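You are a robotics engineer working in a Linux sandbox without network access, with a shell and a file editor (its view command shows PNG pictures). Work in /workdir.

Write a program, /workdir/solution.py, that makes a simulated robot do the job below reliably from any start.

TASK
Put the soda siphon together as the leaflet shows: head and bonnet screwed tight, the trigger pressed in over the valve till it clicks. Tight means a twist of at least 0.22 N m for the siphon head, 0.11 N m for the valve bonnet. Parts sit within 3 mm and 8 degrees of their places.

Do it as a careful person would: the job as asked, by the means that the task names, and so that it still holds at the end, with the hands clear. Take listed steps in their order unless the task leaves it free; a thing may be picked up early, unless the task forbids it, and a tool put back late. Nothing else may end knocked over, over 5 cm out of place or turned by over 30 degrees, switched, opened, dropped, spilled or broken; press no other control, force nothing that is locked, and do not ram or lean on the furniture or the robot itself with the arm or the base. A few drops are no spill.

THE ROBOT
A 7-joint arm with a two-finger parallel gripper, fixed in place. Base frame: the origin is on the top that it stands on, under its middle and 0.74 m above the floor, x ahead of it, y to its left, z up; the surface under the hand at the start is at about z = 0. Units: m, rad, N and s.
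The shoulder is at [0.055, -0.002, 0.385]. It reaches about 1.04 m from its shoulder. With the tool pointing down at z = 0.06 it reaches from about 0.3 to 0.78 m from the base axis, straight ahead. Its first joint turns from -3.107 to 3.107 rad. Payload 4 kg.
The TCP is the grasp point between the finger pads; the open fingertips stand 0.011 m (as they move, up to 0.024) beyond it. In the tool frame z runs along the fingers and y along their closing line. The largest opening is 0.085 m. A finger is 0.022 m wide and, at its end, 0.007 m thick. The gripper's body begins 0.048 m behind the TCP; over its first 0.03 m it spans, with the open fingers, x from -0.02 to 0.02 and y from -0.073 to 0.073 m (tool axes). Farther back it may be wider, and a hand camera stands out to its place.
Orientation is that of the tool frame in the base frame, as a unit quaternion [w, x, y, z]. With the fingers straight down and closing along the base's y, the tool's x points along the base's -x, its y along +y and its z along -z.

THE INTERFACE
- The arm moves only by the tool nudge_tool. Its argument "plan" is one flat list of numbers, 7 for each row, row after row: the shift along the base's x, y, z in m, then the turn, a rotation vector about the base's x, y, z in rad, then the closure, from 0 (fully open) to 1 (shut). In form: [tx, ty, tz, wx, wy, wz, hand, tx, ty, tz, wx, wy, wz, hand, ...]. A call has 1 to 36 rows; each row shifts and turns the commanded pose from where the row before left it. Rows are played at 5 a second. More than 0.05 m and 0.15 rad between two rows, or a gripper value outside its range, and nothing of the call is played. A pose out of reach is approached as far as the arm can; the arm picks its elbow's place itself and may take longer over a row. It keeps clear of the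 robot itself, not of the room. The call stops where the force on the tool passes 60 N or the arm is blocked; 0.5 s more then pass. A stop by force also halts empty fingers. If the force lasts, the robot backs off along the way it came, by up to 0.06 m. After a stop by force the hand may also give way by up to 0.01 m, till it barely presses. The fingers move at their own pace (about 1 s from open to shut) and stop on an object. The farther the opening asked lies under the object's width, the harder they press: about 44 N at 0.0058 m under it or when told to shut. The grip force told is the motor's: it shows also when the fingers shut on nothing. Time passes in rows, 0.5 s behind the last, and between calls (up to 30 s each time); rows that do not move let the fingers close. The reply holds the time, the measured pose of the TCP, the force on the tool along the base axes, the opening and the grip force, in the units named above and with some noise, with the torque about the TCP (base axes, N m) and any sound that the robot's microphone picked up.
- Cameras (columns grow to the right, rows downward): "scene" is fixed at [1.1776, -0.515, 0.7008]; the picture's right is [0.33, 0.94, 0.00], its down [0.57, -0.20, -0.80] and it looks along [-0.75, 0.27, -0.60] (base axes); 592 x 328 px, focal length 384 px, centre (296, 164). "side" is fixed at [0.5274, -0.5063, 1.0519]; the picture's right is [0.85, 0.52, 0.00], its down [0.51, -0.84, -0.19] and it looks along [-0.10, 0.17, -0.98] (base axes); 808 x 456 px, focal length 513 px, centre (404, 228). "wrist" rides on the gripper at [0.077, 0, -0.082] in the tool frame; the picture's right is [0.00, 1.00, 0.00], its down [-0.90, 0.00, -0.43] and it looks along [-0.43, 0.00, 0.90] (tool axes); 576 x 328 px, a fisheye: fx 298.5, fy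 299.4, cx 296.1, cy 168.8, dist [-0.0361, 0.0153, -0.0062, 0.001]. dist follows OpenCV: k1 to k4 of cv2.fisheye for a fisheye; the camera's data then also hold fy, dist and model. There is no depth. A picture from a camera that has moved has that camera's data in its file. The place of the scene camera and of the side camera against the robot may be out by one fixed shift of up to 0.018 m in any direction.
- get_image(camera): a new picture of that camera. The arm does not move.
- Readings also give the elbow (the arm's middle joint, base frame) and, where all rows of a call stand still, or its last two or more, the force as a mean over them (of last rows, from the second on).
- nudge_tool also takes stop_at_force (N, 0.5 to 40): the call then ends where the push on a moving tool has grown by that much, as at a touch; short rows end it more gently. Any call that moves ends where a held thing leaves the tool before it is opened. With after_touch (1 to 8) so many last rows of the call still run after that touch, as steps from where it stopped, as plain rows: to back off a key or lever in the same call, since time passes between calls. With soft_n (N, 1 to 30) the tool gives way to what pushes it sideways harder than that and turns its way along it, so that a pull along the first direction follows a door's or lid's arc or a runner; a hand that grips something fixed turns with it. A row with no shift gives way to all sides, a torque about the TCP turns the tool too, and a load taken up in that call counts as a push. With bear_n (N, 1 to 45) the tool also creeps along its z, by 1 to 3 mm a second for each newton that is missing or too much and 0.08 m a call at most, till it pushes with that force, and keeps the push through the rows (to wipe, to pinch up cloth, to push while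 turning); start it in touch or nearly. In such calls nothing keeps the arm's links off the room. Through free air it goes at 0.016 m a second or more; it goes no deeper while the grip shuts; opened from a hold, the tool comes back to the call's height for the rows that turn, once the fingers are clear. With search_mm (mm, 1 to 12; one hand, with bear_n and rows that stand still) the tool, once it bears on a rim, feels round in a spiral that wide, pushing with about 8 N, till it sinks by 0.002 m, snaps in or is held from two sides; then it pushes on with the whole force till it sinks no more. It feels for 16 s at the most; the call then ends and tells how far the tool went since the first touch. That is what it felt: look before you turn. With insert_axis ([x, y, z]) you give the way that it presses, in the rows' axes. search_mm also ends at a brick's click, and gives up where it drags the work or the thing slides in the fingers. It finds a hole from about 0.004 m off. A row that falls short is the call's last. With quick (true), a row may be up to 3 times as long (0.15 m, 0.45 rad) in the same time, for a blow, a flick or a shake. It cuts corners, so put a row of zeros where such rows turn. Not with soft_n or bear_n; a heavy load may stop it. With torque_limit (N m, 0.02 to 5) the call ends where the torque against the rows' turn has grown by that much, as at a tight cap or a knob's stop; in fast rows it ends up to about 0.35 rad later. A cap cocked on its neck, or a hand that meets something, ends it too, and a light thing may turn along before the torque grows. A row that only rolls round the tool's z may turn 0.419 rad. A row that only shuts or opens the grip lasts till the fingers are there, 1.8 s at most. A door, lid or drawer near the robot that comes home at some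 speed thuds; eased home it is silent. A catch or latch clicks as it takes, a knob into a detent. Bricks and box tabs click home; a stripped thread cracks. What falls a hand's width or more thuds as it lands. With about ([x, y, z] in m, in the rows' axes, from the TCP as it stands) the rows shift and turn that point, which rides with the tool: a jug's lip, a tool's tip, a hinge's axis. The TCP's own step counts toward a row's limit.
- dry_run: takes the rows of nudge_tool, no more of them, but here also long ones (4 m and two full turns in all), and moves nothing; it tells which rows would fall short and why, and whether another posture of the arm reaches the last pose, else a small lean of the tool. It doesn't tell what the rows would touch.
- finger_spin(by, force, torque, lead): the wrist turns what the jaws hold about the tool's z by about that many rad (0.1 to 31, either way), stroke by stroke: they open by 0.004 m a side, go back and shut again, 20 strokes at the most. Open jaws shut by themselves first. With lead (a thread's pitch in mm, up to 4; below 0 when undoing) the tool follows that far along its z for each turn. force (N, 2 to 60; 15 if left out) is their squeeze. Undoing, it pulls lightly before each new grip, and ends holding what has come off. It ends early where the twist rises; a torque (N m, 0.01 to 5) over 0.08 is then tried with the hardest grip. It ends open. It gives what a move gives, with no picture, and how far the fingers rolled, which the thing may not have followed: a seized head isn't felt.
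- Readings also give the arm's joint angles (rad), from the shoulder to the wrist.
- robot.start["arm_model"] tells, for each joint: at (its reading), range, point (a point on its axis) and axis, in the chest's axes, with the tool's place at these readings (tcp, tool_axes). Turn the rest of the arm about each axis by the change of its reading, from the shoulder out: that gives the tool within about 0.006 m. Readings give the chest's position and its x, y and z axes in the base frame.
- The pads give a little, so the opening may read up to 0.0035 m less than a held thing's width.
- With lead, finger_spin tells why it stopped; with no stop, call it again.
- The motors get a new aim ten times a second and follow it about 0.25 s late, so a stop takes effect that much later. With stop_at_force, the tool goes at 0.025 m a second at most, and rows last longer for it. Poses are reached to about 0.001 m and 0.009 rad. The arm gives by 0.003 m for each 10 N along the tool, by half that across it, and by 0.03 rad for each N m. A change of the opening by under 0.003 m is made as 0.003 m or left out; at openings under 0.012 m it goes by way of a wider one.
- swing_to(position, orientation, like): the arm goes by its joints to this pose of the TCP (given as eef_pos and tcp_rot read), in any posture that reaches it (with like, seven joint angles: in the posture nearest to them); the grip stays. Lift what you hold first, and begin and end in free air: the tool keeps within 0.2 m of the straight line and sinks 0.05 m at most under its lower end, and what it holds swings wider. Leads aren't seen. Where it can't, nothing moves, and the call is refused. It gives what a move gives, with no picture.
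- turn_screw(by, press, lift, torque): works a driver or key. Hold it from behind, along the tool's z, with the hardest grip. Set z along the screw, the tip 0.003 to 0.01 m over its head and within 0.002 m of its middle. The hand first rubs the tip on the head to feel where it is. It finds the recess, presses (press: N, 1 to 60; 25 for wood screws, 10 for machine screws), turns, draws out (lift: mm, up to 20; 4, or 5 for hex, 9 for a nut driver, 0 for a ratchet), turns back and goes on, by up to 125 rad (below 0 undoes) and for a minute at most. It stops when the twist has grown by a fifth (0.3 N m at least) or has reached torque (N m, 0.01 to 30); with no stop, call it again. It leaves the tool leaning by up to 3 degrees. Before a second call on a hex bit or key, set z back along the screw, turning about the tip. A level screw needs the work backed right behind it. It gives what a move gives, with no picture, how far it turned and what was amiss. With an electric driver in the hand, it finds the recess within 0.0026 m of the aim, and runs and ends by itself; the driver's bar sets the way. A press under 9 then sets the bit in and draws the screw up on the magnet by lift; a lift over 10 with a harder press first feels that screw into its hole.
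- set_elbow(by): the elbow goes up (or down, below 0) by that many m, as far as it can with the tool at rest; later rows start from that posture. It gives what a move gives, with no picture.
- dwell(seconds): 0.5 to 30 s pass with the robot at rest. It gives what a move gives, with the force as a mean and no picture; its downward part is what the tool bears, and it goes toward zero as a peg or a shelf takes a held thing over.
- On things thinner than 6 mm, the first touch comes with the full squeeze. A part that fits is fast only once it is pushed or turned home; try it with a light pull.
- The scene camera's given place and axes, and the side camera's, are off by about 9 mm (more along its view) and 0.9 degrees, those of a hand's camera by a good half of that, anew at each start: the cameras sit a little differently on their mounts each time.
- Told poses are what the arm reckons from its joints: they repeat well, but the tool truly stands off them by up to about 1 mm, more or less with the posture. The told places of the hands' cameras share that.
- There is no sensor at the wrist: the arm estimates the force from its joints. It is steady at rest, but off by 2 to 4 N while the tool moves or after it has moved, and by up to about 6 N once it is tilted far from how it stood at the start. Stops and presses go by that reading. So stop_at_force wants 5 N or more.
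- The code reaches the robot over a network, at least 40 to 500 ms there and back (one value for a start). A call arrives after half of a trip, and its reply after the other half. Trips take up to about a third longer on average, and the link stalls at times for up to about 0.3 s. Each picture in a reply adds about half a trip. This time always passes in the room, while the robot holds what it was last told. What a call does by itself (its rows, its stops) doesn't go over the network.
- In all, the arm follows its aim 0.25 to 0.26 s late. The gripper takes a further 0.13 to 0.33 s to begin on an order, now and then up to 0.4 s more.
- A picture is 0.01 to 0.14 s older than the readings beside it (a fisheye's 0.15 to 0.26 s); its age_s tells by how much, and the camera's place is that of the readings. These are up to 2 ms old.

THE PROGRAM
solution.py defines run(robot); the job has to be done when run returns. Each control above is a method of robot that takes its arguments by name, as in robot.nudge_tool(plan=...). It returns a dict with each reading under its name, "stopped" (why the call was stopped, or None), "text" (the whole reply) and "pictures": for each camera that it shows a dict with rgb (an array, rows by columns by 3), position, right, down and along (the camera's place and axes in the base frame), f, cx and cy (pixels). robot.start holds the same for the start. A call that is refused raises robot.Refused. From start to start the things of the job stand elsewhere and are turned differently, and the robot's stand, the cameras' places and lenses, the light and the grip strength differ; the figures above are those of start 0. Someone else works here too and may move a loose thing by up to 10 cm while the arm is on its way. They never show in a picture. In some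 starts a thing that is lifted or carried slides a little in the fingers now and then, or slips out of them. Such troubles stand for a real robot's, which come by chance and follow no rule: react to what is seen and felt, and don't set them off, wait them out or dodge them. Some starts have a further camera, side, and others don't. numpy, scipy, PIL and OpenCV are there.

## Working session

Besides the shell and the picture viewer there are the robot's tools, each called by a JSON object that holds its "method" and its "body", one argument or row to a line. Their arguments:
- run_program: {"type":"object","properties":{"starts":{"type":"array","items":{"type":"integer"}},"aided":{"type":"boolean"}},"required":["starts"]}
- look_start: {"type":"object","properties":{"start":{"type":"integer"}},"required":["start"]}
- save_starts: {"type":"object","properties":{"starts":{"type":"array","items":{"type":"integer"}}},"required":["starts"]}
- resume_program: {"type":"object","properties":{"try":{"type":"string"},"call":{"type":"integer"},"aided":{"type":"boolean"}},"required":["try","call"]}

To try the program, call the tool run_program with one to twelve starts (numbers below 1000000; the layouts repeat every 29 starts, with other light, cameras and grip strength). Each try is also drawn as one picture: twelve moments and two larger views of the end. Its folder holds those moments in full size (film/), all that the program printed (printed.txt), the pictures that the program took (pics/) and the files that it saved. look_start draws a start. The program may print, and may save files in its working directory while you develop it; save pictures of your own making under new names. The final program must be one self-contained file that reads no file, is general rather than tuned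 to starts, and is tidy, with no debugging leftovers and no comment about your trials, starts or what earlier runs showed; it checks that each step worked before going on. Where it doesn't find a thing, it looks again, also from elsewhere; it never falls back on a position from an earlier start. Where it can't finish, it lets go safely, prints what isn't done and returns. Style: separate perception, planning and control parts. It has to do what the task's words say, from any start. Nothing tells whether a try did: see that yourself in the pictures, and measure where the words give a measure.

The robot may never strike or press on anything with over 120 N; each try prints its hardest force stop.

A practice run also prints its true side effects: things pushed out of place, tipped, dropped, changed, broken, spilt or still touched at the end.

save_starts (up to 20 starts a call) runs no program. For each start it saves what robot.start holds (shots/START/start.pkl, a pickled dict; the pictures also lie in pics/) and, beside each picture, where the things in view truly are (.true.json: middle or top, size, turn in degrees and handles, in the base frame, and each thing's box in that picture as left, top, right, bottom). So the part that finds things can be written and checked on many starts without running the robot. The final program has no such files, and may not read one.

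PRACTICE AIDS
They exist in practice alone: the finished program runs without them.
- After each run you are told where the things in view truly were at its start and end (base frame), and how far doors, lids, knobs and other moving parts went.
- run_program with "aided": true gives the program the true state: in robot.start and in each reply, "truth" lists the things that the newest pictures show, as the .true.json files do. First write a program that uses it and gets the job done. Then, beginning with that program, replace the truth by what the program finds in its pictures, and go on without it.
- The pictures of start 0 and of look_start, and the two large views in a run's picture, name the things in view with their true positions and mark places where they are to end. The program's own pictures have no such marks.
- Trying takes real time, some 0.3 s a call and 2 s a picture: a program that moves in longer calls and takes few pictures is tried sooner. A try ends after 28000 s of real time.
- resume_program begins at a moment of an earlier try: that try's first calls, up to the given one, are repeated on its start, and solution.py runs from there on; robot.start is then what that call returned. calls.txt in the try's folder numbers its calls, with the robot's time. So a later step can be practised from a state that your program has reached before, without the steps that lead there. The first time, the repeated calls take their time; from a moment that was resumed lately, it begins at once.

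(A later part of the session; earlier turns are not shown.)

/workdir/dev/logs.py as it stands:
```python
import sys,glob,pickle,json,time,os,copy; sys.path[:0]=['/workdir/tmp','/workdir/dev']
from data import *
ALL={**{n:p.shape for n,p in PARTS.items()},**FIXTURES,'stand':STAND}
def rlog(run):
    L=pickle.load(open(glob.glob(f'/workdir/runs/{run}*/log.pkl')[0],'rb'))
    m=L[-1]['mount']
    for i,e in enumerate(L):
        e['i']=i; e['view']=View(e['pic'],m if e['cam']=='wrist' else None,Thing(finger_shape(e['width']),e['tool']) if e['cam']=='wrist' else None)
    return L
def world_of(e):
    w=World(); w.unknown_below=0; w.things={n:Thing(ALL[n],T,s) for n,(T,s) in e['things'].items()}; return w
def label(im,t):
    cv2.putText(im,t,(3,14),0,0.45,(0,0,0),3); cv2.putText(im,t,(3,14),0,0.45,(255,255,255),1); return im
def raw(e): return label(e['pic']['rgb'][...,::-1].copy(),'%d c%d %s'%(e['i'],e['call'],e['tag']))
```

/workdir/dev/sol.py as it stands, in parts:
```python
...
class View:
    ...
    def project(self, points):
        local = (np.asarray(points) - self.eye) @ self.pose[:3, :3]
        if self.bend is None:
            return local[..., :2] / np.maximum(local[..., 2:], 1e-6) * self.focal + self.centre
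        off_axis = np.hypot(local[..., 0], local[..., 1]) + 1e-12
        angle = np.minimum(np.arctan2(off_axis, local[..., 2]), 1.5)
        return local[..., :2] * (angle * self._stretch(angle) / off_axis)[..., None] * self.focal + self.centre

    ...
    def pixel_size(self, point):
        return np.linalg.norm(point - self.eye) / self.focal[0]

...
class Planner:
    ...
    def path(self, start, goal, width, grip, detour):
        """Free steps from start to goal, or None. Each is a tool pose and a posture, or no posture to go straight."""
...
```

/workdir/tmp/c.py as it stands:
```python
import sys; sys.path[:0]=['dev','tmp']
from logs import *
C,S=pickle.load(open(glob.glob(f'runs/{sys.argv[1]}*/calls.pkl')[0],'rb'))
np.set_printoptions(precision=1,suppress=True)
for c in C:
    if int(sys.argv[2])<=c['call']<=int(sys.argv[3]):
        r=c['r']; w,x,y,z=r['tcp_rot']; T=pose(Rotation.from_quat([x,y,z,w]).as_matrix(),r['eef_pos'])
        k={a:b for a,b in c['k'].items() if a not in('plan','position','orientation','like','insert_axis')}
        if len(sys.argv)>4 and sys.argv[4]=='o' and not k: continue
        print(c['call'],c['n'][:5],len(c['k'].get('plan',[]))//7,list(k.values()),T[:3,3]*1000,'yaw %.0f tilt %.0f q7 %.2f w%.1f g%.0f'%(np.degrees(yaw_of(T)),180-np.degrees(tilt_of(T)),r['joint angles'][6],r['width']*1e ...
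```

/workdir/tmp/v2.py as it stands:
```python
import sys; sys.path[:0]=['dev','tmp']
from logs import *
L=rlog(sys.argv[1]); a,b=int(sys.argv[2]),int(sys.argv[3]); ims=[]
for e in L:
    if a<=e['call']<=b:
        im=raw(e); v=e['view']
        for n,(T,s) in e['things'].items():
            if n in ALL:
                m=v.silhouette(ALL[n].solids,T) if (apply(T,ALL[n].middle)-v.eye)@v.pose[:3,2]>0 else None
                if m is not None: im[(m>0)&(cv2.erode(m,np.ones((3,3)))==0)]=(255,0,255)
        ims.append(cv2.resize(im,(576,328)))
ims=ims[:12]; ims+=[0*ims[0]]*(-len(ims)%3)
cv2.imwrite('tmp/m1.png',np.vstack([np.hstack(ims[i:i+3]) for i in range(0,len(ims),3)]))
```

```bash
cd /workdir && cat dev/trace.py; cat src/c1_vision.py
```

```text
# ---- development tracing (not part of the final program) ----
import pickle, time, traceback
_N={'dip tube':'tube','neck seal':'seal','siphon head':'head','valve stem':'stem','valve spring':'spring','valve bonnet':'bonnet','siphon trigger':'trigger','siphon bottle':'bottle','leaflet':'leaflet'}
_LOG=[]; _TRUTH={}; _J=[None]; _TAG=['']; _CALLS=[0]; _OUT=[]; _FULL=[]
np.set_printoptions(precision=1,suppress=True,linewidth=200)
def _p(*a): _OUT.append(' '.join(map(str,('[%d %ds]'%(_CALLS[0],_J[0].arm.reading['clock']),*a))))
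class _Robot:
    def __init__(s,r): s._r=r; s.start=r.start; s.Refused=r.Refused
    def __getattr__(s,n):
        f=getattr(s._r,n)
        def g(**k):
            try: r=f(**k)
            except s._r.Refused as e: _p('REFUSED',n,str(e)[:10],'moved',np.round(k.get('like',[]),2).tolist(),'from',_J[0].arm.joints.round(2).tolist()); raise
            _CALLS[0]+=1
            if n=='get_image':
                T={_N.get(t['name'],t['name']):t for t in r.get('truth') or []}
                _TRUTH.update({m:dict(t,at=len(_LOG)) for m,t in T.items()}); j=_J[0]
                _LOG.append(dict(pic=r['pictures'][k['camera']],cam=k['camera'],tool=j.arm.pose,q=j.arm.joints,width=j.arm.width,T=T,tag=_TAG[0],call=_CALLS[0],mount=j.lookout.mount,wall=j.world.wall,bench=j.lookout.bench,outline=j.world.table.outline,
                    things={m:(t.pose.copy(),t.slack) for m,t in j.world.things.items()},grip=j.arm.grip and (j.arm.grip.part.name,j.arm.grip.tool)))
            else:
                extra=[l[:110] for l in r['text'].split('\n') if l.startswith(('heard','stopped','fingers rolled','the tool went'))]
                opts={a:b for a,b in k.items() if a not in('plan','position','orientation','like','insert_axis')}
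                _FULL.append(dict(call=_CALLS[0],n=n,k=k,tag=_TAG[0],r={a:b for a,b in r.items() if a not in('pictures','truth')}))
                if extra or (opts and 'stop_at_force' not in opts):
                    _J[0].arm.reading=r; _p('   ',_TAG[0],n[:5],','.join('%s=%s'%(a[:6],b) for a,b in opts.items()),np.array(r['eef_pos'])*1000,'F',r['contact_force'],'tz',r['wrist_torque'][2],'w%.1f'%(r['width']*1000),[e.split(';')[0].replace('the force on the tool changed by as much as was asked','force').replace('the torque grew by the amount asked','torque') for e in extra])
            return r
        return g
def _err(name,T):
    t=_TRUTH.get(name)
    if not t: return ''
    sh=PARTS[name].shape if name in PARTS else FIXTURES[name]
    return 'err%s tilt %.0f/%d%s%s'%((apply(T,sh.middle)-t['centre'])*1000,np.degrees(tilt_of(T)),t['tilt'],' yaw %.0f/%d'%(np.degrees(yaw_of(T)),t['yaw']) if name in('head','trigger') else '','' if t['at']==len(_LOG)-1 else ' (old)')
def _wrap(cls,name,show=None):
    f=getattr(cls,name)
    def g(self,*a,**k):
        old=_TAG[0]; _TAG[0]=name+(':'+a[0].name if a and isinstance(a[0],Part) else ''); t0=time.process_time()
        try: r=f(self,*a,**k)
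        except Setback as e:
            if not getattr(e,'told',0): _p('SETBACK in',name,e); e.told=1
            raise
        finally: _TAG[0]=old
        if show:
            m=show(self,r,*a,**k)
            if m: _p(name,m,*(['cpu %.0f'%(time.process_time()-t0)] if time.process_time()-t0>5 else []))
        return r
    setattr(cls,name,g)
_Q=[]
def _quality(self,thing,f=Clues.quality):
    _Q.append(f(self,thing)); return _Q[-1]
Clues.quality=_quality
_wrap(Lookout,'survey',lambda s,r:'mount %s %s missing %s'%(s.mount[:3,3]*1000,_err('bottle',s.world.things['bottle'].pose),[n for n in [*PARTS,*BOARDS] if n not in s.world.things]))
_wrap(Lookout,'note',lambda s,r,p,v,*a,**k:'%s q%.2f n%d %s'%(p.name,r,len(v),_err(p.name,s.world.things[p.name].pose) if p.name in s.world.things else '-') if len(v)<8 or r<1 else '')
_wrap(Lookout,'locate')
_wrap(Lookout,'confirm',lambda s,r,p:'q%.2f %s'%(_Q[-1],_err(p.name,r)))
def _held(s,r,v):
    a=s.arm; d=inverse(a.pose)@r.pose@a.grip.tool; c=(r.middle-apply(a.held,r.shape.middle))@a.pose[:3,:3]
    return '%s moved %s rot %s e%.2f %s'%(a.grip.part.name,c*1000,np.degrees(rotvec_between(np.eye(4),d)),edge_match(r,[v]),_err(a.grip.part.name,r.pose))
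_wrap(Lookout,'held',_held)
_wrap(Lookout,'drift',lambda s,r,n,*a:'%s %s'%(n,r*1000))
_wrap(Lookout,'inspect')
_wrap(Lookout,'refit_head',lambda s,r,v:_err('head',s.world.things['head'].pose))
def _sip(s,r,p,e,v):
    q=s.clues(p.name,p.shape,v,True).quality(r) if r else max(_Q[-3:])
    return '%s q%.2f '%(p.name,q)+('off %s %s'%((r.pose-e)[:3,3]*1000,_err(p.name,r.pose)) if r else 'NONE')
_wrap(Finder,'on_siphon',_sip)
_wrap(Job,'state_of',lambda s,r,p:'%s %s'%(p.name,r))
_wrap(Handler,'transfer',lambda s,r,p,*a,**k:'%s '%p.name+('a%.0f back%.0f up%.0f tilt%.0f g%.1f c%.1f'%(np.degrees(r.grip.style[0]),r.grip.style[1]*1e3,r.grip.style[2]*1e3,np.degrees(pi-tilt_of(r.source@r.grip.tool)),r.grip.cost,r.cost) if r else 'NONE'))
_wrap(Handler,'stopover',lambda s,r,p,*a:'up %s'%r.target[2,:3] if r else 'NONE')
_wrap(Fitter,'pick',lambda s,r,t:'w%.1f f%.0f'%(s.arm.width*1000,s.arm.reading['grip_force']))
_wrap(Fitter,'let_go'); _wrap(Mover,'go_straight',lambda s,r,*a:'REFUSED -> %s'%r); _wrap(Planner,'path',lambda s,r,*a:'' if r is not None else 'NONE')
_wrap(Fitter,'insert',lambda s,r,t,*a:'z%.1f'%(s.world.things[t.grip.part.name].pose[2,3]*1000))
_wrap(Fastener,'aim_head',lambda s,r,a:'by %.0f'%np.degrees(a)); _wrap(Fastener,'screw_head',lambda s,r:'wanted %.0f'%np.degrees(wrap(s.head_start-s.HEAD_LEAD)))
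for _n in ('press_seal','screw_bonnet','press_trigger'): _wrap(Fastener,_n)
for _n in ('bring','put_aside'): _wrap(Job,_n)
_wrap(Fitter,'is_fast',lambda s,r:str(r)); _wrap(Fitter,'lay_down')
_init=Job.__init__
def _newinit(self,robot): _J[0]=self; _init(self,robot)
Job.__init__=_newinit
_run=run
def run(robot):
    try: _run(_Robot(robot))
    except Exception: print(traceback.format_exc()[-1200:])
    finally:
        pickle.dump(_LOG,open('log.pkl','wb')); pickle.dump((_FULL,{a:b for a,b in robot.start.items() if a!='pictures'}),open('calls.pkl','wb')); open('trace.txt','w').write('\n'.join(_OUT)+'\n')


# ----------------------------------------------------------------------------------------------
# Perception
# ----------------------------------------------------------------------------------------------

# Each colour's middle and spread against the table's: red over green, blue over green, lightness (logs).
COLOURS = {"table": ((0, 0, -0.08), (0.013, 0.05, 0.22)),
           "wood": ((0.15, 0.04, -0.33), (0.03, 0.06, 0.25)),
           "brass": ((0.01, -0.5, -0.45), (0.06, 0.15, 0.4)),
           "steel": ((0.02, 0.33, -0.35), (0.025, 0.1, 0.35)),
           "black": ((0.03, 0.32, -1.15), (0.035, 0.13, 0.3)),
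           "white": ((0.025, 0.32, -0.05), (0.025, 0.08, 0.25)),
           "paper": ((0.02, 0.37, 0.05), (0.02, 0.06, 0.25)),
           "red": ((0.7, 0.22, -0.85), (0.12, 0.08, 0.25)),
           "blue": ((-0.34, 0.6, -0.67), (0.13, 0.13, 0.35)),
           "brown": ((0.25, 0.26, -1.1), (0.08, 0.12, 0.4))}


class View:
    """A picture and its camera. A hand camera's view also knows where the fingers were."""

    def __init__(self, picture, mount=None, fingers=None):
        self.rgb = picture["rgb"]
        self.focal = np.array([picture["f"], picture.get("fy", picture["f"])])
        self.centre = np.array([picture["cx"], picture["cy"]])
        self.bend = picture.get("dist")
        u, _, vt = np.linalg.svd(np.column_stack([picture["right"], picture["down"], picture["along"]]))
        self.told = pose(u @ vt, picture["position"])
        self.fingers, self._evidence = fingers, {}
        self.set_mount(np.eye(4) if mount is None else mount)

    def set_mount(self, mount):
        """The mount is how the camera truly sits, seen from where it is told to be."""
        self.pose = self.told @ mount
        self.eye = self.pose[:3, 3]

    def _stretch(self, angle):
        return np.polyval([*self.bend[::-1], 1], angle ** 2)

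    def project(self, points):
        local = (np.asarray(points) - self.eye) @ self.pose[:3, :3]
        if self.bend is None:
            return local[..., :2] / np.maximum(local[..., 2:], 1e-6) * self.focal + self.centre
        off_axis = np.hypot(local[..., 0], local[..., 1]) + 1e-12
        angle = np.minimum(np.arctan2(off_axis, local[..., 2]), 1.5)
        return local[..., :2] * (angle * self._stretch(angle) / off_axis)[..., None] * self.focal + self.centre

    def rays(self, pixels):
        flat = (np.asarray(pixels, float) - self.centre) / self.focal
        radius = np.linalg.norm(flat, axis=-1, keepdims=True) + 1e-12
        angle = np.arctan(radius) if self.bend is None else radius
        for _ in range(0 if self.bend is None else 5):
            angle = radius / self._stretch(angle)
        return np.concatenate([flat * np.sin(angle) / radius, np.cos(angle)], axis=-1) @ self.pose[:3, :3].T

    def on_plane(self, pixels, height):
        rays = self.rays(pixels)
        return self.eye + rays * (height - self.eye[2]) / np.minimum(rays[..., 2:], -1e-3)

    def pixel_size(self, point):
        return np.linalg.norm(point - self.eye) / self.focal[0]

    def sample(self, image, pixels, interpolation=cv2.INTER_LINEAR):
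        """An image's values at a 2-D array of pixel places; zero outside."""
        places = np.clip(pixels, -50, 2000).astype(np.float32)
        return cv2.remap(image, places[..., 0], places[..., 1], interpolation)

    def silhouette(self, solids, T, mask=None):
        mask = np.zeros(self.rgb.shape[:2], np.uint8) if mask is None else mask
        for solid in solids:
            corners = np.round(8 * np.clip(self.project(apply(T, solid.corners)), -2000, 2000)).astype(np.int32)
            cv2.fillConvexPoly(mask, cv2.convexHull(corners), 1, shift=3)
        return mask

    @cached_property
    def in_frame(self):
        """Where the picture shows anything: off its border and inside a fisheye's circle."""
        rows, columns = np.indices(self.rgb.shape[:2])
        inside = np.zeros(rows.shape, bool)
        inside[4:-4, 4:-4] = True
        return inside & ((self.bend is None) | (np.hypot(columns - self.centre[0], rows - self.centre[1]) < 300))

    @cached_property
    def unblocked(self):
        """Where the picture shows the room and not the fingers."""
        if self.fingers is None:
            return self.in_frame.astype(np.uint8)
        fingers = cv2.dilate(self.silhouette(self.fingers.shape.solids, self.fingers.pose), np.ones((3, 3), np.uint8))
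        return (self.in_frame & (fingers == 0)).astype(np.uint8)

    @cached_property
    def smooth(self):
        return cv2.GaussianBlur(np.sqrt(self.rgb.astype(np.float32) / 255), (0, 0), 0.6)

    def shows(self, points):
        return self.sample(self.unblocked, self.project(points)[None], cv2.INTER_NEAREST)[0] > 0

    @cached_property
    def hues(self):
        """The picture's colours against the table's, which is its commonest yellow."""
        logs = np.log(cv2.GaussianBlur(self.rgb.astype(np.float32), (0, 0), 0.8) + 10)
        blue = logs[..., 2] - logs[..., 1]
        hues = np.dstack([logs[..., 0] - logs[..., 1] + 0.3 * blue, blue, logs[..., 1]])
        yellow = hues[(np.abs(hues[..., 0]) < 0.17) & (blue < -0.2) & (blue > -0.75) & (hues[..., 2] > 4.3)]
        table = np.array([-0.02, -0.45, 5.2], np.float32)
        if len(yellow) > 500:
            counts, bins = np.histogram(yellow[:, 0], 34)
            table = np.median(yellow[np.abs(yellow[:, 0] - bins[counts.argmax()]) < 0.03], axis=0)
        hues -= table
        hues[..., 0] -= 0.3 * np.minimum(hues[..., 1] + 0.6, 0)
        hues[..., 1] = np.maximum(hues[..., 1], -0.6)
        return hues

    def likelihood(self, colour):
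        middle, spread = np.float32(COLOURS[colour])
        return -2.5 * np.log1p(np.square((self.hues - middle) / spread) / 4).sum(axis=2) - np.log(spread).sum()

    def evidence(self, colour):
        """For each pixel, from -1 to 1: whether it has this colour rather than a top's or some other."""
        if colour not in self._evidence:
            rivals = [self.likelihood(other) for other in ("table", "wood") if other != colour]
            evidence = np.tanh((self.likelihood(colour) - np.maximum(np.max(rivals, axis=0), 0.5)) / 2)
            if colour in ("brass", "steel", "white", "paper"):
                glare = (self.rgb[..., :2].min(axis=2) > 245) & (rivals[0] < 3)
                evidence[glare] = np.maximum(evidence[glare], 0.3)
            self._evidence[colour] = evidence
        return self._evidence[colour]


class Edges:
    """A model's edges in a view, matched to the nearest edges of the picture."""

    def __init__(self, view, thing, reach, screens=()):
        """The reach is in pixels. Screens are other things that may stand in front."""
        T = thing.pose
        step = max(1 * MM, 2.5 * view.pixel_size(thing.middle))
        points, along = thing.shape.outline(apply(inverse(T), view.eye), step)
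        points, along = apply(T, points), along @ T[:3, :3].T
        if len(points):
            seen = view.shows(points)
            for screen in screens:
                seen &= ~screen.hides(points, view.eye)
            points, along = points[seen], along[seen]
        self.points = points
        self.offsets, self.weights, self.gradients = np.zeros(0), np.zeros(0), np.zeros((0, 3))
        if len(points):
            self._match(view, along, reach)

    def _match(self, view, along, reach):
        pixels = view.project(self.points)
        across = unit(view.project(self.points + 0.1 * MM * along) - pixels)[:, ::-1] * [1, -1]
        tries = np.arange(-3 * reach - 1, 3 * reach + 1.01, 0.5)
        one, other = (view.sample(view.smooth, pixels[:, None] + (tries[:, None] + side) * across[:, None],
                                  cv2.INTER_CUBIC) for side in (0.7, -0.7))
        contrast = np.linalg.norm(one - other, axis=2)
        peak = np.zeros(contrast.shape, bool)
        peak[:, 1:-1] = (contrast[:, 1:-1] >= contrast[:, :-2]) & (contrast[:, 1:-1] > contrast[:, 2:])
        merit = peak * contrast ** 2 / (contrast ** 2 + 0.05 ** 2) * np.exp(-0.5 * (tries / reach) ** 2)
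        row, best = np.arange(len(pixels)), merit.argmax(axis=1).clip(1, len(tries) - 2)
        before, at, after = (contrast[row, best + k] for k in (-1, 0, 1))
        between = np.clip((before - after) / np.minimum(before - 2 * at + after, -1e-6), -1, 1)
        self.offsets, self.weights = tries[best] + 0.25 * between, merit[row, best]
        # How far, in pixels, an edge moves across itself for each metre that its point moves.
        self.gradients = np.stack([np.sum((view.project(self.points + 1e-5 * axis) - pixels) * across, axis=1)
                                   for axis in (X, Y, Z)], axis=1) / 1e-5

    def jacobian(self, about):
        """How the edges move with a shift of the model and a turn about a point."""
        return np.hstack([self.gradients, np.cross(self.points - about, self.gradients)])


def nudged(T, step, about):
    return shift(step[:3]) @ turned(T, step[3:], about)


def fit(thing, views, spread, reaches, screens=(), frame=None):
    """The thing, moved so that its edges meet those in the views.

    The spread tells how far its pose may be off: three shifts and three turns, in the frame
    if one is given, else along the base's axes and about the thing's middle.
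    """
    frame = shift(thing.middle) if frame is None else frame
    basis, about = np.kron(np.eye(2), frame[:3, :3]) * spread, frame[:3, 3]
    moved, so_far = thing, np.zeros(6)
    for reach in reaches:
        found = [Edges(view, moved, reach, screens) for view in views]
        J = np.vstack([edges.jacobian(about + basis[:3] @ so_far) for edges in found]) @ basis
        offsets = np.concatenate([edges.offsets for edges in found])
        weights = np.concatenate([edges.weights / max(1, edges.weights.sum() / 40) for edges in found]) / reach ** 2
        so_far += np.linalg.solve(J.T @ (J * weights[:, None]) + np.eye(6), J.T @ (weights * offsets) - so_far)
        moved = Thing(thing.shape, nudged(thing.pose, basis @ so_far, about), thing.slack)
    return moved


def edge_match(thing, views, screens=()):
    """From 0 to 1: how well the views bear out the thing's edges."""
    weights = np.concatenate([Edges(view, thing, 1, screens).weights for view in views])
    return weights.sum() / (len(weights) + 3)


def outline_contrast(shape, T, poses, view):
    """From 0 to 1, for each of some poses near T: how much of the shape's outline runs along edges of a view."""
    points, along = shape.outline(apply(inverse(T), view.eye), max(1 * MM, shape.radius / 20))
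    seen = view.shows(apply(T, points))
    if not seen.any():
        return np.zeros(len(poses))
    pixels, ahead = (view.project(ends[seen] @ np.swapaxes(poses[:, :3, :3], 1, 2) + poses[:, None, :3, 3])
                     for ends in (points, points + 0.1 * MM * along))
    across = unit(ahead - pixels)[..., ::-1] * [1.5, -1.5]
    contrast = np.linalg.norm(view.sample(view.smooth, pixels + across) - view.sample(view.smooth, pixels - across), axis=2)
    shown = view.sample(view.unblocked, pixels, cv2.INTER_NEAREST)
    edginess = shown * contrast ** 2 / (contrast ** 2 + 0.08 ** 2)
    return edginess.sum(axis=1) / (0.8 * shown.sum(axis=1) + 0.2 * seen.sum() + 3)


def calibrate(things, views, mount, reaches):
    """Finds how the hand camera sits, and moves some things that stand on the table to their true places."""
    spread = np.concatenate([[6 * MM] * 3 + [0.012] * 3] + [[0.01, 0.01, 0, 0, 0, 0.1]] * len(things))
    for reach in reaches:
        normal, pull = np.zeros((len(spread), len(spread))), np.zeros(len(spread))
        for view in views:
            view.set_mount(mount)
            for k, thing in enumerate(things, 1):
                edges = Edges(view, thing, reach, [other for other in things if other is not thing])
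                J = np.zeros((len(edges.points), len(spread)))
                J[:, :6] = -edges.jacobian(view.eye) @ np.kron(np.eye(2), view.pose[:3, :3])
                J[:, 6 * k:6 * k + 6] = edges.jacobian(thing.middle)
                weights = edges.weights / max(1, edges.weights.sum() / 40) / reach ** 2
                normal += J.T @ (J * weights[:, None])
                pull += J.T @ (weights * edges.offsets)
        pull[:6] -= np.r_[mount[:3, 3], rotvec_between(np.eye(4), mount)] / spread[:6] ** 2
        step = spread * np.linalg.solve(normal * np.outer(spread, spread) + np.eye(len(spread)), spread * pull)
        mount = mount @ nudged(np.eye(4), step[:6], np.zeros(3))
        for k, thing in enumerate(things, 1):
            thing.pose = nudged(thing.pose, step[6 * k:6 * k + 6], thing.middle)
    for view in views:
        view.set_mount(mount)
    return mount
```

```bash
cd /workdir && sed -n 1,200p runs/032_start23/trace.txt | cut -c1-190 | sed -n 8,70p; echo; sed -n 85,120p runs/032_start27/trace.txt | cut -c1-190
```

```text
[46 117s] drift bottle [ 0. -0.  0.]
[50 130s] insert z39.7
[54 139s] on_siphon tube q1.08 off [0.2 1.4 0.2] err[-0.4  0.3 -0. ] tilt 1/0
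[54 139s] state_of tube home
[59 154s] note seal q1.31 n2 err[ 0.4 -0.1 -0.7] tilt 0/0
[59 154s] transfer seal a0 back0 up0 tilt0 g0.0 c1.7
[64 164s] confirm q1.29 err[ 0.3  0.4 -0.7] tilt 0/0
[68 171s] pick w26.9 f8
[70 176s]     insert swing  [ 301.7 -212.7  147.7] F [-0.9, -0.5, -2.3] tz -0.07 w23.7 ['stopped: the held thing left the tool']
[70 176s] SETBACK in insert it slipped out of the fingers
[75 188s] note seal q1.55 n2 err[ 0.1 -0.1  0.1] tilt 18/23
[81 206s] note seal q1.19 n2 err[-0.2 -0.4 -0.8] tilt 10/23
[81 206s] transfer seal a45 back0 up0 tilt35 g0.0 c1.7
[87 222s] confirm q0.69 err[-0.1 -1.5 -0.8] tilt 10/23
[91 229s] pick w25.3 f4
[95 235s] held seal moved [-7.   0.  -5.6] rot [-0.   3.8  0. ] e0.50 err[-0.  -0.1  6.7] tilt 4/13
[95 235s] drift bottle [-0.2  0.7  0. ]
[97 237s] held seal moved [ 8.3 -0.   0.8] rot [ 0.8  7.9 -0.8] e0.68 err[ 2.7 -5.   0.4] tilt 8/10
[97 237s] drift bottle [-0.2  0.6  0. ]
[99 239s] held seal moved [2.8 0.2 5.3] rot [ 0.5 -2.1 -0.3] e0.59 err[ 1.3 -2.6 -5.7] tilt 2/3
[99 239s] drift bottle [-0.2  0.2  0.1]
[103 247s] insert z163.5
[108 264s] on_siphon seal q0.36 NONE
[113 281s] on_siphon seal q0.52 NONE
[113 281s] state_of seal loose
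[118 294s] note seal q0.85 n2 err[ 153.2   96.4 -155.8] tilt 119/25
[125 308s] note seal q-1.00 n2 -
[125 308s] note seal q-1.00 n1 -
[131 323s] note seal q0.53 n2 -
[136 343s] note seal q0.99 n2 err[ 157.6    2.8 -157.5] tilt 90/25
[144 360s] note seal q-1.00 n2 -
[144 360s] note seal q-1.00 n1 -
[150 377s] note seal q1.03 n2 err[ -77.3 -117.8 -157.5] tilt 90/25
[157 392s] note seal q-1.00 n2 -
[157 392s] note seal q-1.00 n1 -
[162 401s] note seal q0.52 n2 -
[168 414s] note seal q0.24 n2 -
[175 431s] note seal q-0.28 n2 -
[179 438s] note seal q0.44 n2 -
[183 444s] note seal q-1.00 n2 -
[183 444s] SETBACK in locate it wasn't found
[188 457s] on_siphon seal q0.79 off [-0.7  0.6 11.2] err[-0.2 -1.3  0.5] tilt 13/25
[188 457s] state_of seal set on
[191 461s] drift bottle [0.2 0.5 0. ]
[193 466s]     press_seal nudge stop_a=10 [ 400.  -140.   189.9] F [-1.1, -1.7, 0.8] tz -0.04 w16.8 ['stopped in row 11: force']
[194 469s]     press_seal nudge bear_n=20 [ 400.6 -140.5  189.4] F [-4.7, -1.0, 19.9] tz -0.02 w17.6 []
[199 479s] on_siphon seal q0.23 NONE
[203 487s] on_siphon seal q0.27 NONE
[203 487s] state_of seal loose
[207 497s] note seal q0.09 n2 -
[212 509s] note seal q-0.62 n2 -
[217 527s] note seal q0.86 n2 err[ 151.2    0.7 -143. ] tilt 107/47
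[222 541s] note seal q-1.00 n2 -
[222 541s] note seal q-1.00 n1 -
[227 558s] note seal q1.07 n2 err[ -75.7 -119.5 -155.5] tilt 108/47
[234 572s] note seal q-0.01 n2 -
[234 572s] note seal q-0.41 n1 -
[239 581s] note seal q-0.49 n2 -
[245 595s] note seal q0.39 n2 -
[251 611s] note seal q0.32 n2 -
[255 618s] note seal q0.06 n2 -
[259 624s] note seal q-1.00 n2 -
[259 624s] SETBACK in locate it wasn't found

[280 690s] state_of bonnet set on
[286 707s]     screw_bonnet nudge bear_n=6,torque=0.45 [ 449.5 -240.6  224. ] F [-2.7, 0.9, 7.3] tz 0.18 w30.8 []
[287 743s]     screw_bonnet finge by=8,force=15,torque=0.18,lead=1 [ 449.7 -240.3  222.2] F [0.5, -0.2, 0.0] tz 0.0 w47.2 ['fingers rolled: 7.994']
[288 797s]     screw_bonnet finge by=8,force=15,torque=0.18,lead=1 [ 449.8 -239.6  220.6] F [1.3, 0.1, 0.0] tz 0.08 w47.2 ['fingers rolled: 7.4', 'stopped: the twist at the wrist rose to the
[289 810s]     screw_bonnet finge by=8,force=15,torque=0.18,lead=1 [ 449.9 -239.5  220.5] F [1.5, -0.7, -0.5] tz 0.07 w47.2 ['fingers rolled: 0.035', 'stopped: the twist at the wrist rose to
[295 822s] refit_head err[ 0.4  0.7 -0.7] tilt 0/0 yaw 136/138
[295 822s] on_siphon bonnet q1.25 off [-0.6 -0.5 -0.4] err[-0.2 -0.4 -0.5] tilt 1/0
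[295 822s] state_of bonnet home
[300 842s] note trigger q1.39 n2 err[-1.  -0.5 -0.5] tilt 90/90 yaw 34/34
[304 853s] note trigger q1.27 n2 err[-1.1 -0.6 -0.5] tilt 90/90 yaw 34/34
[309 871s] note trigger q-0.08 n2 -
[314 889s] note trigger q1.51 n2 err[-0.8 -0.3 -0.5] tilt 90/90 yaw 35/34
[319 902s] note trigger q0.14 n2 -
[323 914s] note trigger q-1.00 n2 -
[330 937s] note trigger q0.85 n2 err[ 0.7  0.3 -0.5] tilt 90/90 yaw 35/34
[337 952s] note trigger q0.03 n2 -
[341 961s] note trigger q-1.00 n2 -
[341 961s] SETBACK in locate it wasn't found
[345 970s] on_siphon trigger q-0.72 NONE
[350 991s] on_siphon trigger q-0.77 NONE
[350 991s] state_of trigger loose
[355 1005s] note trigger q-1.00 n2 -
[360 1024s] note trigger q1.28 n2 err[-0.  -0.2 -0.5] tilt 90/90 yaw 35/34
[364 1035s] note trigger q1.30 n2 err[-1.4 -0.8 -0.5] tilt 90/90 yaw 34/34
[368 1048s] note trigger q1.07 n2 err[683.8 -31.3  -0.5] tilt 90/90 yaw -176/34
[374 1068s] note trigger q1.49 n2 err[-1.3 -0.7 -0.5] tilt 90/90 yaw 34/34
[378 1078s] note trigger q0.51 n2 -
[383 1092s] note trigger q1.38 n2 err[-1.2 -0.5 -0.5] tilt 90/90 yaw 34/34
[387 1105s] note trigger q-1.00 n2 -
[391 1111s] note trigger q-1.00 n2 -
[391 1111s] SETBACK in locate it wasn't found
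```

```bash
cd /workdir && OMP_NUM_THREADS=1 python tmp/v2.py 032_start23 84 114
```

```text
(no output)
```

View /workdir/tmp/m1.png

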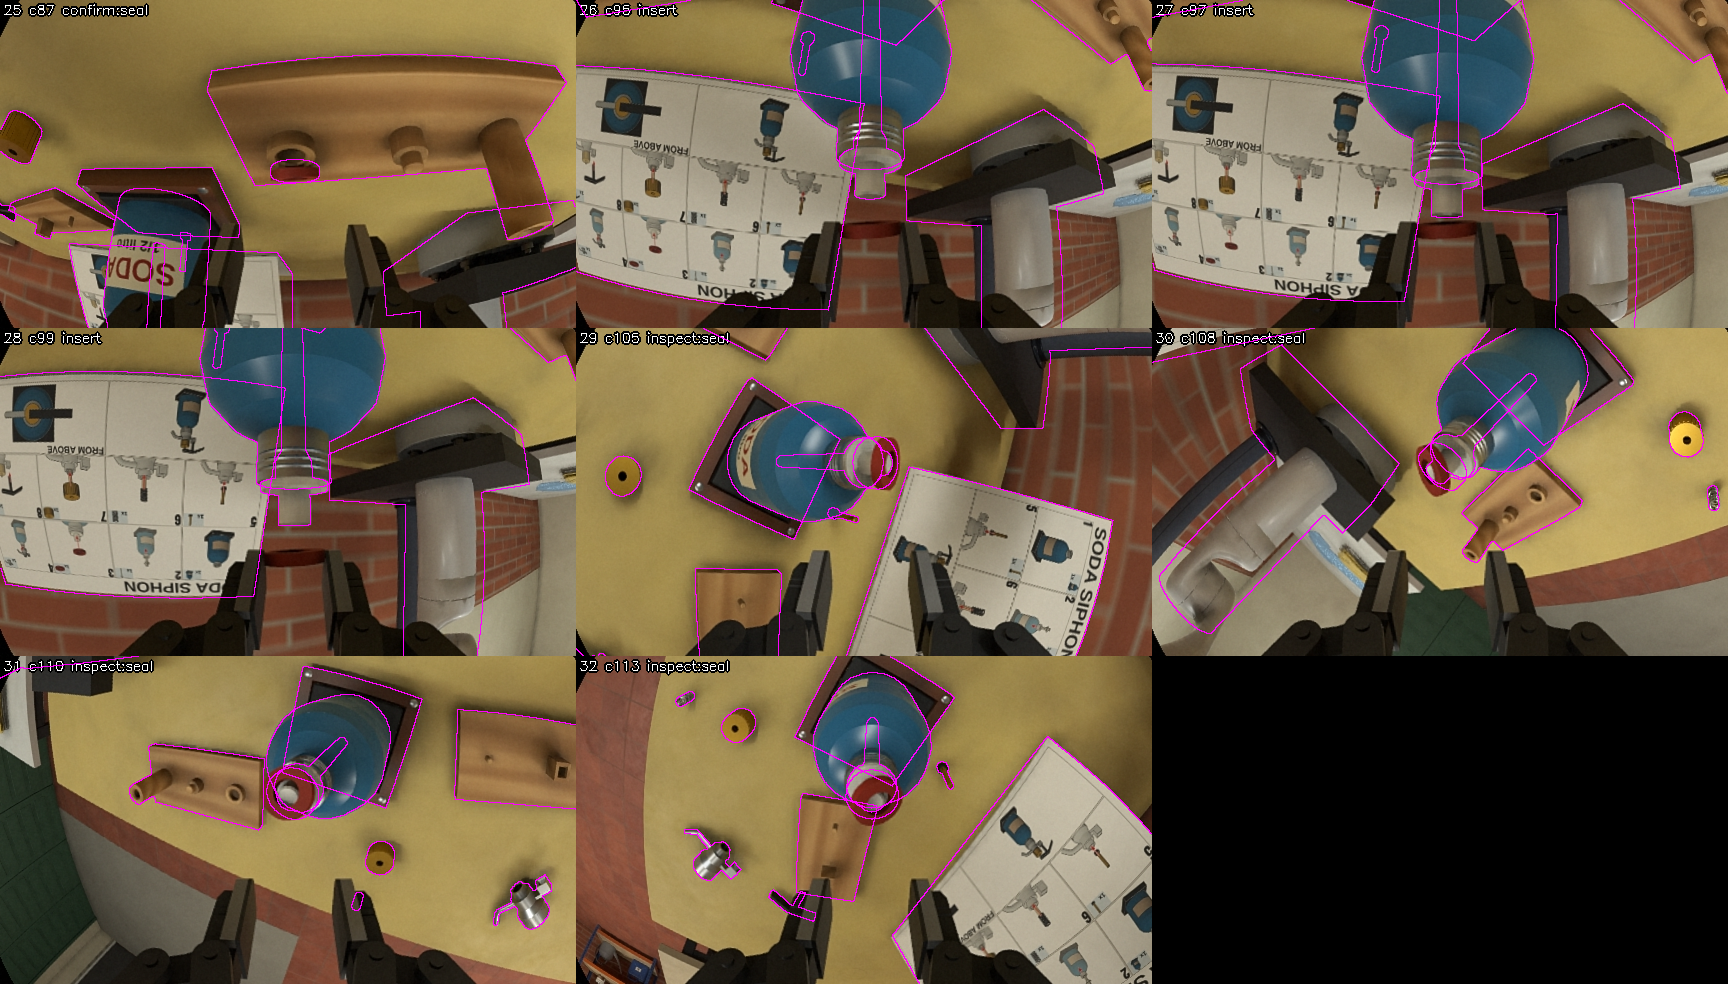

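```bash
cd /workdir && cat > tmp/z1.py <<'E'
import sys; sys.path[:0]=['dev','tmp']
from logs import *
L=rlog(sys.argv[1]); ims=[]
for e in L:
    if e['call'] in map(int,sys.argv[2:]):
        v=e['view']; b=e['things']['bottle'][0][:3,3]
        p=v.project((b+[0,0,0.168])[None])[0]; r=0.035/v.pixel_size(b+[0,0,0.168])
        M=np.array([[r/164,0,p[0]-r],[0,r/164,p[1]-r]])
        im=cv2.warpAffine(e['pic']['rgb'][...,::-1].copy(),M,(328,328),flags=cv2.INTER_CUBIC|cv2.WARP_INVERSE_MAP)
        ims.append(label(im,'c%d'%e['call'])); t=e['T'].get('seal'); print(e['call'],e['tag'],t and (np.round(np.array(t['centre'])-b,4),t['tilt']))
ims+=[0*ims[0]]*(-len(ims)%5)
cv2.imwrite('tmp/m1.png',np.vstack([np.hstack(ims[i:i+5]) for i in range(0,len(ims),5)]))
E
OMP_NUM_THREADS=1 python tmp/z1.py 032_start23 99 105 108 110 113 $(seq 184 204); python tmp/c.py 032_start23 94 104
```

```text
99 insert (array([-0.  ,  0.01,  0.18]), 3)
105 inspect:seal (array([-0.  ,  0.  ,  0.17]), 25)
108 inspect:seal (array([-0.  ,  0.  ,  0.17]), 25)
110 inspect:seal (array([-0.  ,  0.  ,  0.17]), 25)
113 inspect:seal (array([-0.  ,  0.  ,  0.17]), 25)
186 inspect:seal (array([-0.  ,  0.  ,  0.17]), 25)
188 inspect:seal (array([-0.  ,  0.  ,  0.17]), 25)
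191 press_seal (array([-0.  ,  0.  ,  0.17]), 25)
197 inspect:seal (array([-0.  ,  0.  ,  0.17]), 47)
199 inspect:seal (array([-0.  ,  0.  ,  0.17]), 47)
201 inspect:seal (array([-0.  ,  0.  ,  0.17]), 47)
203 inspect:seal (array([-0.  ,  0.  ,  0.17]), 47)
94 swing 0 [] [ 404.  -149.1  205.4] yaw -61 tilt 45 q7 -0.29 w25.3 g4 [-1.5, 1.1, -0.7] -0.1 
96 nudge 5 [] [ 404.7 -149.4  196.1] yaw -60 tilt 49 q7 -0.28 w25.3 g3 [-2.3, 1.2, 0.0] -0.07 
98 nudge 5 [] [ 404.5 -147.4  202.3] yaw -62 tilt 57 q7 -0.30 w25.3 g4 [-0.4, -0.2, -1.6] -0.17 
100 nudge 4 [] [ 405.5 -148.7  207.5] yaw -63 tilt 55 q7 -0.31 w25.3 g3 [-2.2, 1.7, -0.3] -0.19 
101 nudge 10 [6] [ 405.6 -149.1  189.1] yaw -63 tilt 55 q7 -0.30 w25.9 g6 [-1.5, -0.9, 1.0] -0.32 
102 nudge 1 [] [ 405.6 -149.   188.9] yaw -63 tilt 55 q7 -0.30 w33.9 g0 [-1.5, -0.2, -0.4] -0.34 
103 nudge 6 [] [ 426.4 -184.1  217.9] yaw -63 tilt 55 q7 -0.33 w33.9 g0 [-0.9, 0.4, -1.0] -0.16 
104 swing 0 [] [ 462.4 -148.1  207.2] yaw -139 tilt 43 q7 -2.03 w33.9 g0 [0.9, -0.3, -1.8] -0.11 
```

View /workdir/tmp/m1.png

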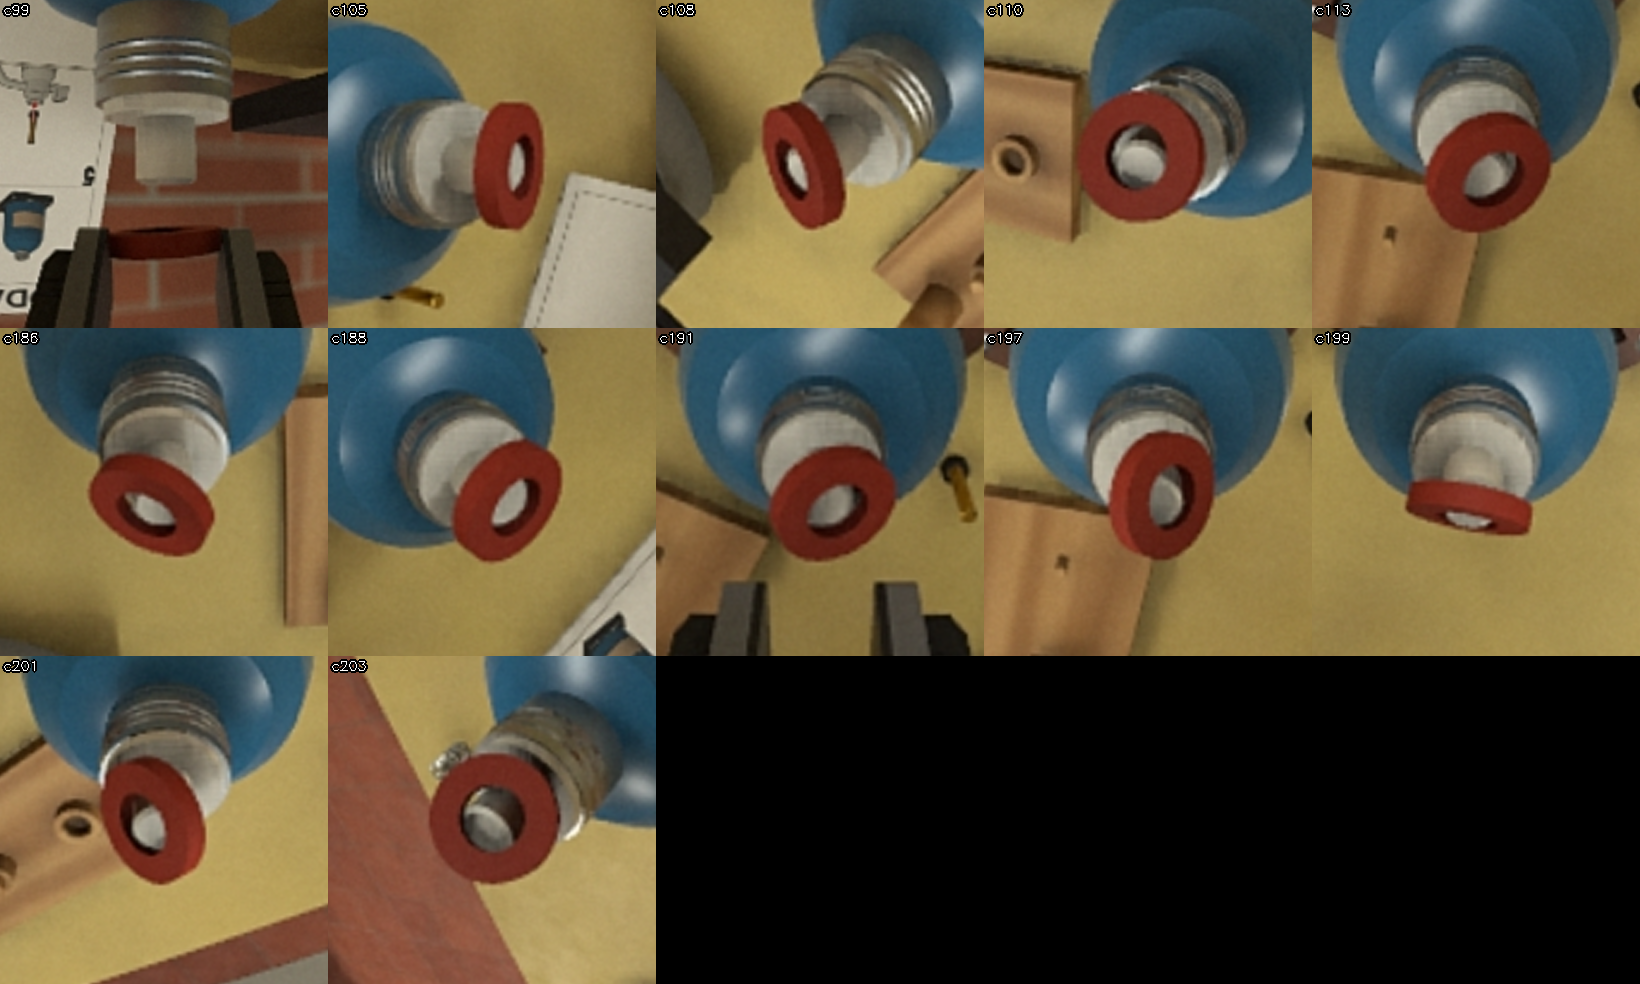

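```bash
cd /workdir && cat tmp/k1.py tmp/k2.py; cat tmp/rl3.txt | tr '\n' ' '; grep -h "on_siphon seal" runs/0[23]*/trace.txt | sed 's/.*tilt//' | sort | uniq -c | sort -k1nr | head -40; sed -n '/^class Shape/,/^class Thing/p' src/a_geometry.py
```

```text
import sys; sys.path[:0]=['dev','tmp']
from logs import *
import itertools
def groups(L,tag):
    g=[]
    for e in L:
        if e['tag']==tag:
            if g and g[-1][-1]['i']==e['i']-1 and len(g[-1])<2: g[-1].append(e)
            else: g.append([e])
    return [x for x in g if len(x)==2]
runs=sys.argv[1:]
part=PARTS['head']
Q=[]
f=Clues.quality
def q(self,t): Q.append(f(self,t)); return Q[-1]
Clues.quality=q
for run in runs:
    L=pickle.load(open(f'runs/{run}/log.pkl','rb')); m=L[-1]['mount']
    for i,e in enumerate(L): e['i']=i
    for tag in('inspect:seal','inspect:head'):
        for g in groups(L,tag)[:(1 if 'seal' in tag else 4)]:
            views=[View(e['pic'],m,Thing(finger_shape(e['width']),e['tool'])) for e in g]
            w=world_of(g[0]); F=Finder(w); cl=F.clues('head',HEAD,views,True)
            t=g[0]['T'].get('head'); b=w.things['bottle'].pose
            t0=time.time(); th=F.on_siphon(part,shift(*b[:2,3],part.seat),views); dt=time.time()-t0
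            qs=np.array(Q[-6:-2])
            print(run,tag[8:],g[0]['call'],qs,'%.1fs'%dt,th and 'e%.2f z%.1f tilt%.1f dyaw %.1f err %s'%(edge_match(th,views,cl.screens),th.pose[2,3]*1000,np.degrees(tilt_of(th.pose)),np.degrees(wrap(yaw_of(th.pose)-radians(t['yaw']))),(th.middle-t['centre'])*1000),flush=True)
import sys; sys.path[:0]=['dev','tmp']
from logs import *
name=sys.argv[1]; part=PARTS[name]
for run in sys.argv[2:]:
    L=pickle.load(open(f'runs/{run}/log.pkl','rb')); m=L[-1]['mount']
    for i,e in enumerate(L): e['i']=i
    G=[e for e in L if e['tag']=='locate:'+name and name in e['things'] and e['pic']['position'][2]<0.25]
    done=0
    for a,b in zip(G,G[1:]):
        if b['i']!=a['i']+1 or a['i']<=done or not np.allclose(a['things'][name][0],b['things'][name][0]): continue
        done=b['i']
        views=[View(e['pic'],m,Thing(finger_shape(e['width']),e['tool'])) for e in (a,b)]
        w=world_of(a); w.table.outline=a['outline']; w.table.bare[:]=True; F=Finder(w)
        guess=w.things[name].middle
        th,q=F.part(part,views,guess)
        t=a['T'].get(name) or b['T'].get(name)
        if th is None: print(run,a['call'],'none', t and (guess-t['centre'])*1000); continue
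        cl=F.clues(name,part.shape,views)
        print(run,a['call'],'q%.2f e%.2f c%.2f'%(q,edge_match(th,views,cl.screens),cl.colour_match(th)),'moved %.1f'%(distance(th.middle,guess)*1000),'turned %.0f'%np.degrees(np.linalg.norm(rotvec_between(th.pose,w.things[name].pose))),'err',t and '%.1f'%(distance(th.middle,t['centre'])*1000),t and 'tilt %.0f/%d yaw %.0f/%d'%(np.degrees(tilt_of(th.pose)),t['tilt'],np.degrees(yaw_of(th.pose)),t['yaw']),flush=True)
030_start1 030_start10 030_start11 030_start12 030_start2 030_start4 030_start7 030_start9 031_start13 031_start14 031_start15 031_start16 031_start17 031_start18 031_start19 031_start7 032_start17 032_start20 032_start21 032_start22 032_start23 032_start24 032_start25 032_start26 032_start27 032_start28 032_start7 032_start8      23  1/0
      7  0/0
      6  1/1
      4  2/0
      2  1/2
      2  2/1
      2  2/2
      1  1/179
      1  10/19
      1  10/22
      1  11/13
      1  11/24
      1  12/15
      1  13/25
      1  13/27
      1  2/180
      1  2/3
      1  3/1
      1  3/3
      1  4/5
      1  5/5
      1  5/6
      1  6/6
      1  6/9
      1  7/144
      1  7/7
      1 [107 257s] on_siphon seal q0.53 NONE
      1 [108 264s] on_siphon seal q0.36 NONE
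      1 [111 269s] on_siphon seal q0.33 NONE
      1 [113 281s] on_siphon seal q0.52 NONE
      1 [199 479s] on_siphon seal q0.23 NONE
      1 [203 487s] on_siphon seal q0.27 NONE
class Shape:
    """A thing's model: convex solids, and the outlines of the holes in their faces."""

    def __init__(self, solids, mouths=(), spacing=3 * MM, shine=0.0):
        """The shine tells how far the colours may fall short, because the thing mirrors what is round it."""
        self.solids, self.mouths, self.spacing, self.shine = list(solids), mouths, spacing, shine
        self.vertices = np.vstack([solid.vertices for solid in solids])
        self.middle = (self.vertices.min(0) + self.vertices.max(0)) / 2
        self.half = np.ptp(self.vertices, axis=0) / 2
        self.radius = np.linalg.norm(self.vertices - self.middle, axis=1).max()

    @cached_property
    def points(self):
        points = np.vstack([solid.surface(self.spacing) for solid in self.solids])
        return points[np.max([solid.depth(points) for solid in self.solids], axis=0) < 0.5 * MM]

    @cached_property
    def samples(self):
        """For each colour, a few evenly spread points a little under the surface."""
        chosen = [self.points[0]]
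        gaps = np.full(len(self.points), np.inf)
        for _ in range(60):
            gaps = np.minimum(gaps, np.linalg.norm(self.points - chosen[-1], axis=1))
            chosen.append(self.points[gaps.argmax()])
        samples = {}
        for point in chosen:
            solid = max(self.solids, key=lambda solid: solid.depth(point[None])[0])
            inward = solid.vertices.mean(axis=0) - point
            samples.setdefault(solid.colour, []).append(point + 0.12 * inward + 1 * MM * unit(inward))
        return {colour: np.array(points) for colour, points in samples.items()}

    def resting(self, up):
        """Its pose on a level top, with this direction of its own pointing up and its bulk over the origin."""
        T = turned(np.eye(4), rotvec_onto(unit(up), Z))
        return shift(*-apply(T, self.points.mean(axis=0))[:2], -self.lowest(T)) @ T

    def hides(self, points, eye):
        """Which points the shape hides from the eye."""
        directions = unit(eye - points)
        hidden = np.zeros(len(points), bool)
        for solid in self.solids:
            near, far = solid.span(points, directions)
            hidden |= (near < far) & (far > 0)
        return hidden

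    def seen_edges(self, eye):
        """The ends of the edges that are turned to the eye: sharp ones, mouths and the silhouette."""
        starts, ends = [], []
        for solid in self.solids:
            facing = solid.normals @ eye > solid.offsets
            one, other = facing[solid.edges[:, 2]], facing[solid.edges[:, 3]]
            seen = solid.edges[(one != other) | (solid.sharp & one)]
            starts.append(solid.vertices[seen[:, 0]])
            ends.append(solid.vertices[seen[:, 1]])
        for rim, normal in self.mouths:
            if (eye - rim[0]) @ normal > 0:
                starts.append(rim)
                ends.append(np.roll(rim, 1, axis=0))
        return np.vstack(starts), np.vstack(ends)

    def outline(self, eye, step):
        """Points on the edges that the eye sees, and the edges' directions there."""
        starts, ends = self.seen_edges(eye)
        spans = ends - starts
        lengths = np.linalg.norm(spans, axis=1)
        marks = np.arange(step / 2, lengths.sum(), step)
        edge = np.searchsorted(np.cumsum(lengths), marks)
        part = 1 - (np.cumsum(lengths)[edge] - marks) / lengths[edge]
        points = starts[edge] + part[:, None] * spans[edge]
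        seen = ~self.hides(points, eye)
        return points[seen], unit(spans[edge])[seen]

    def lowest(self, T):
        return apply(T, self.vertices)[:, 2].min()


@dataclass
class Thing:
```

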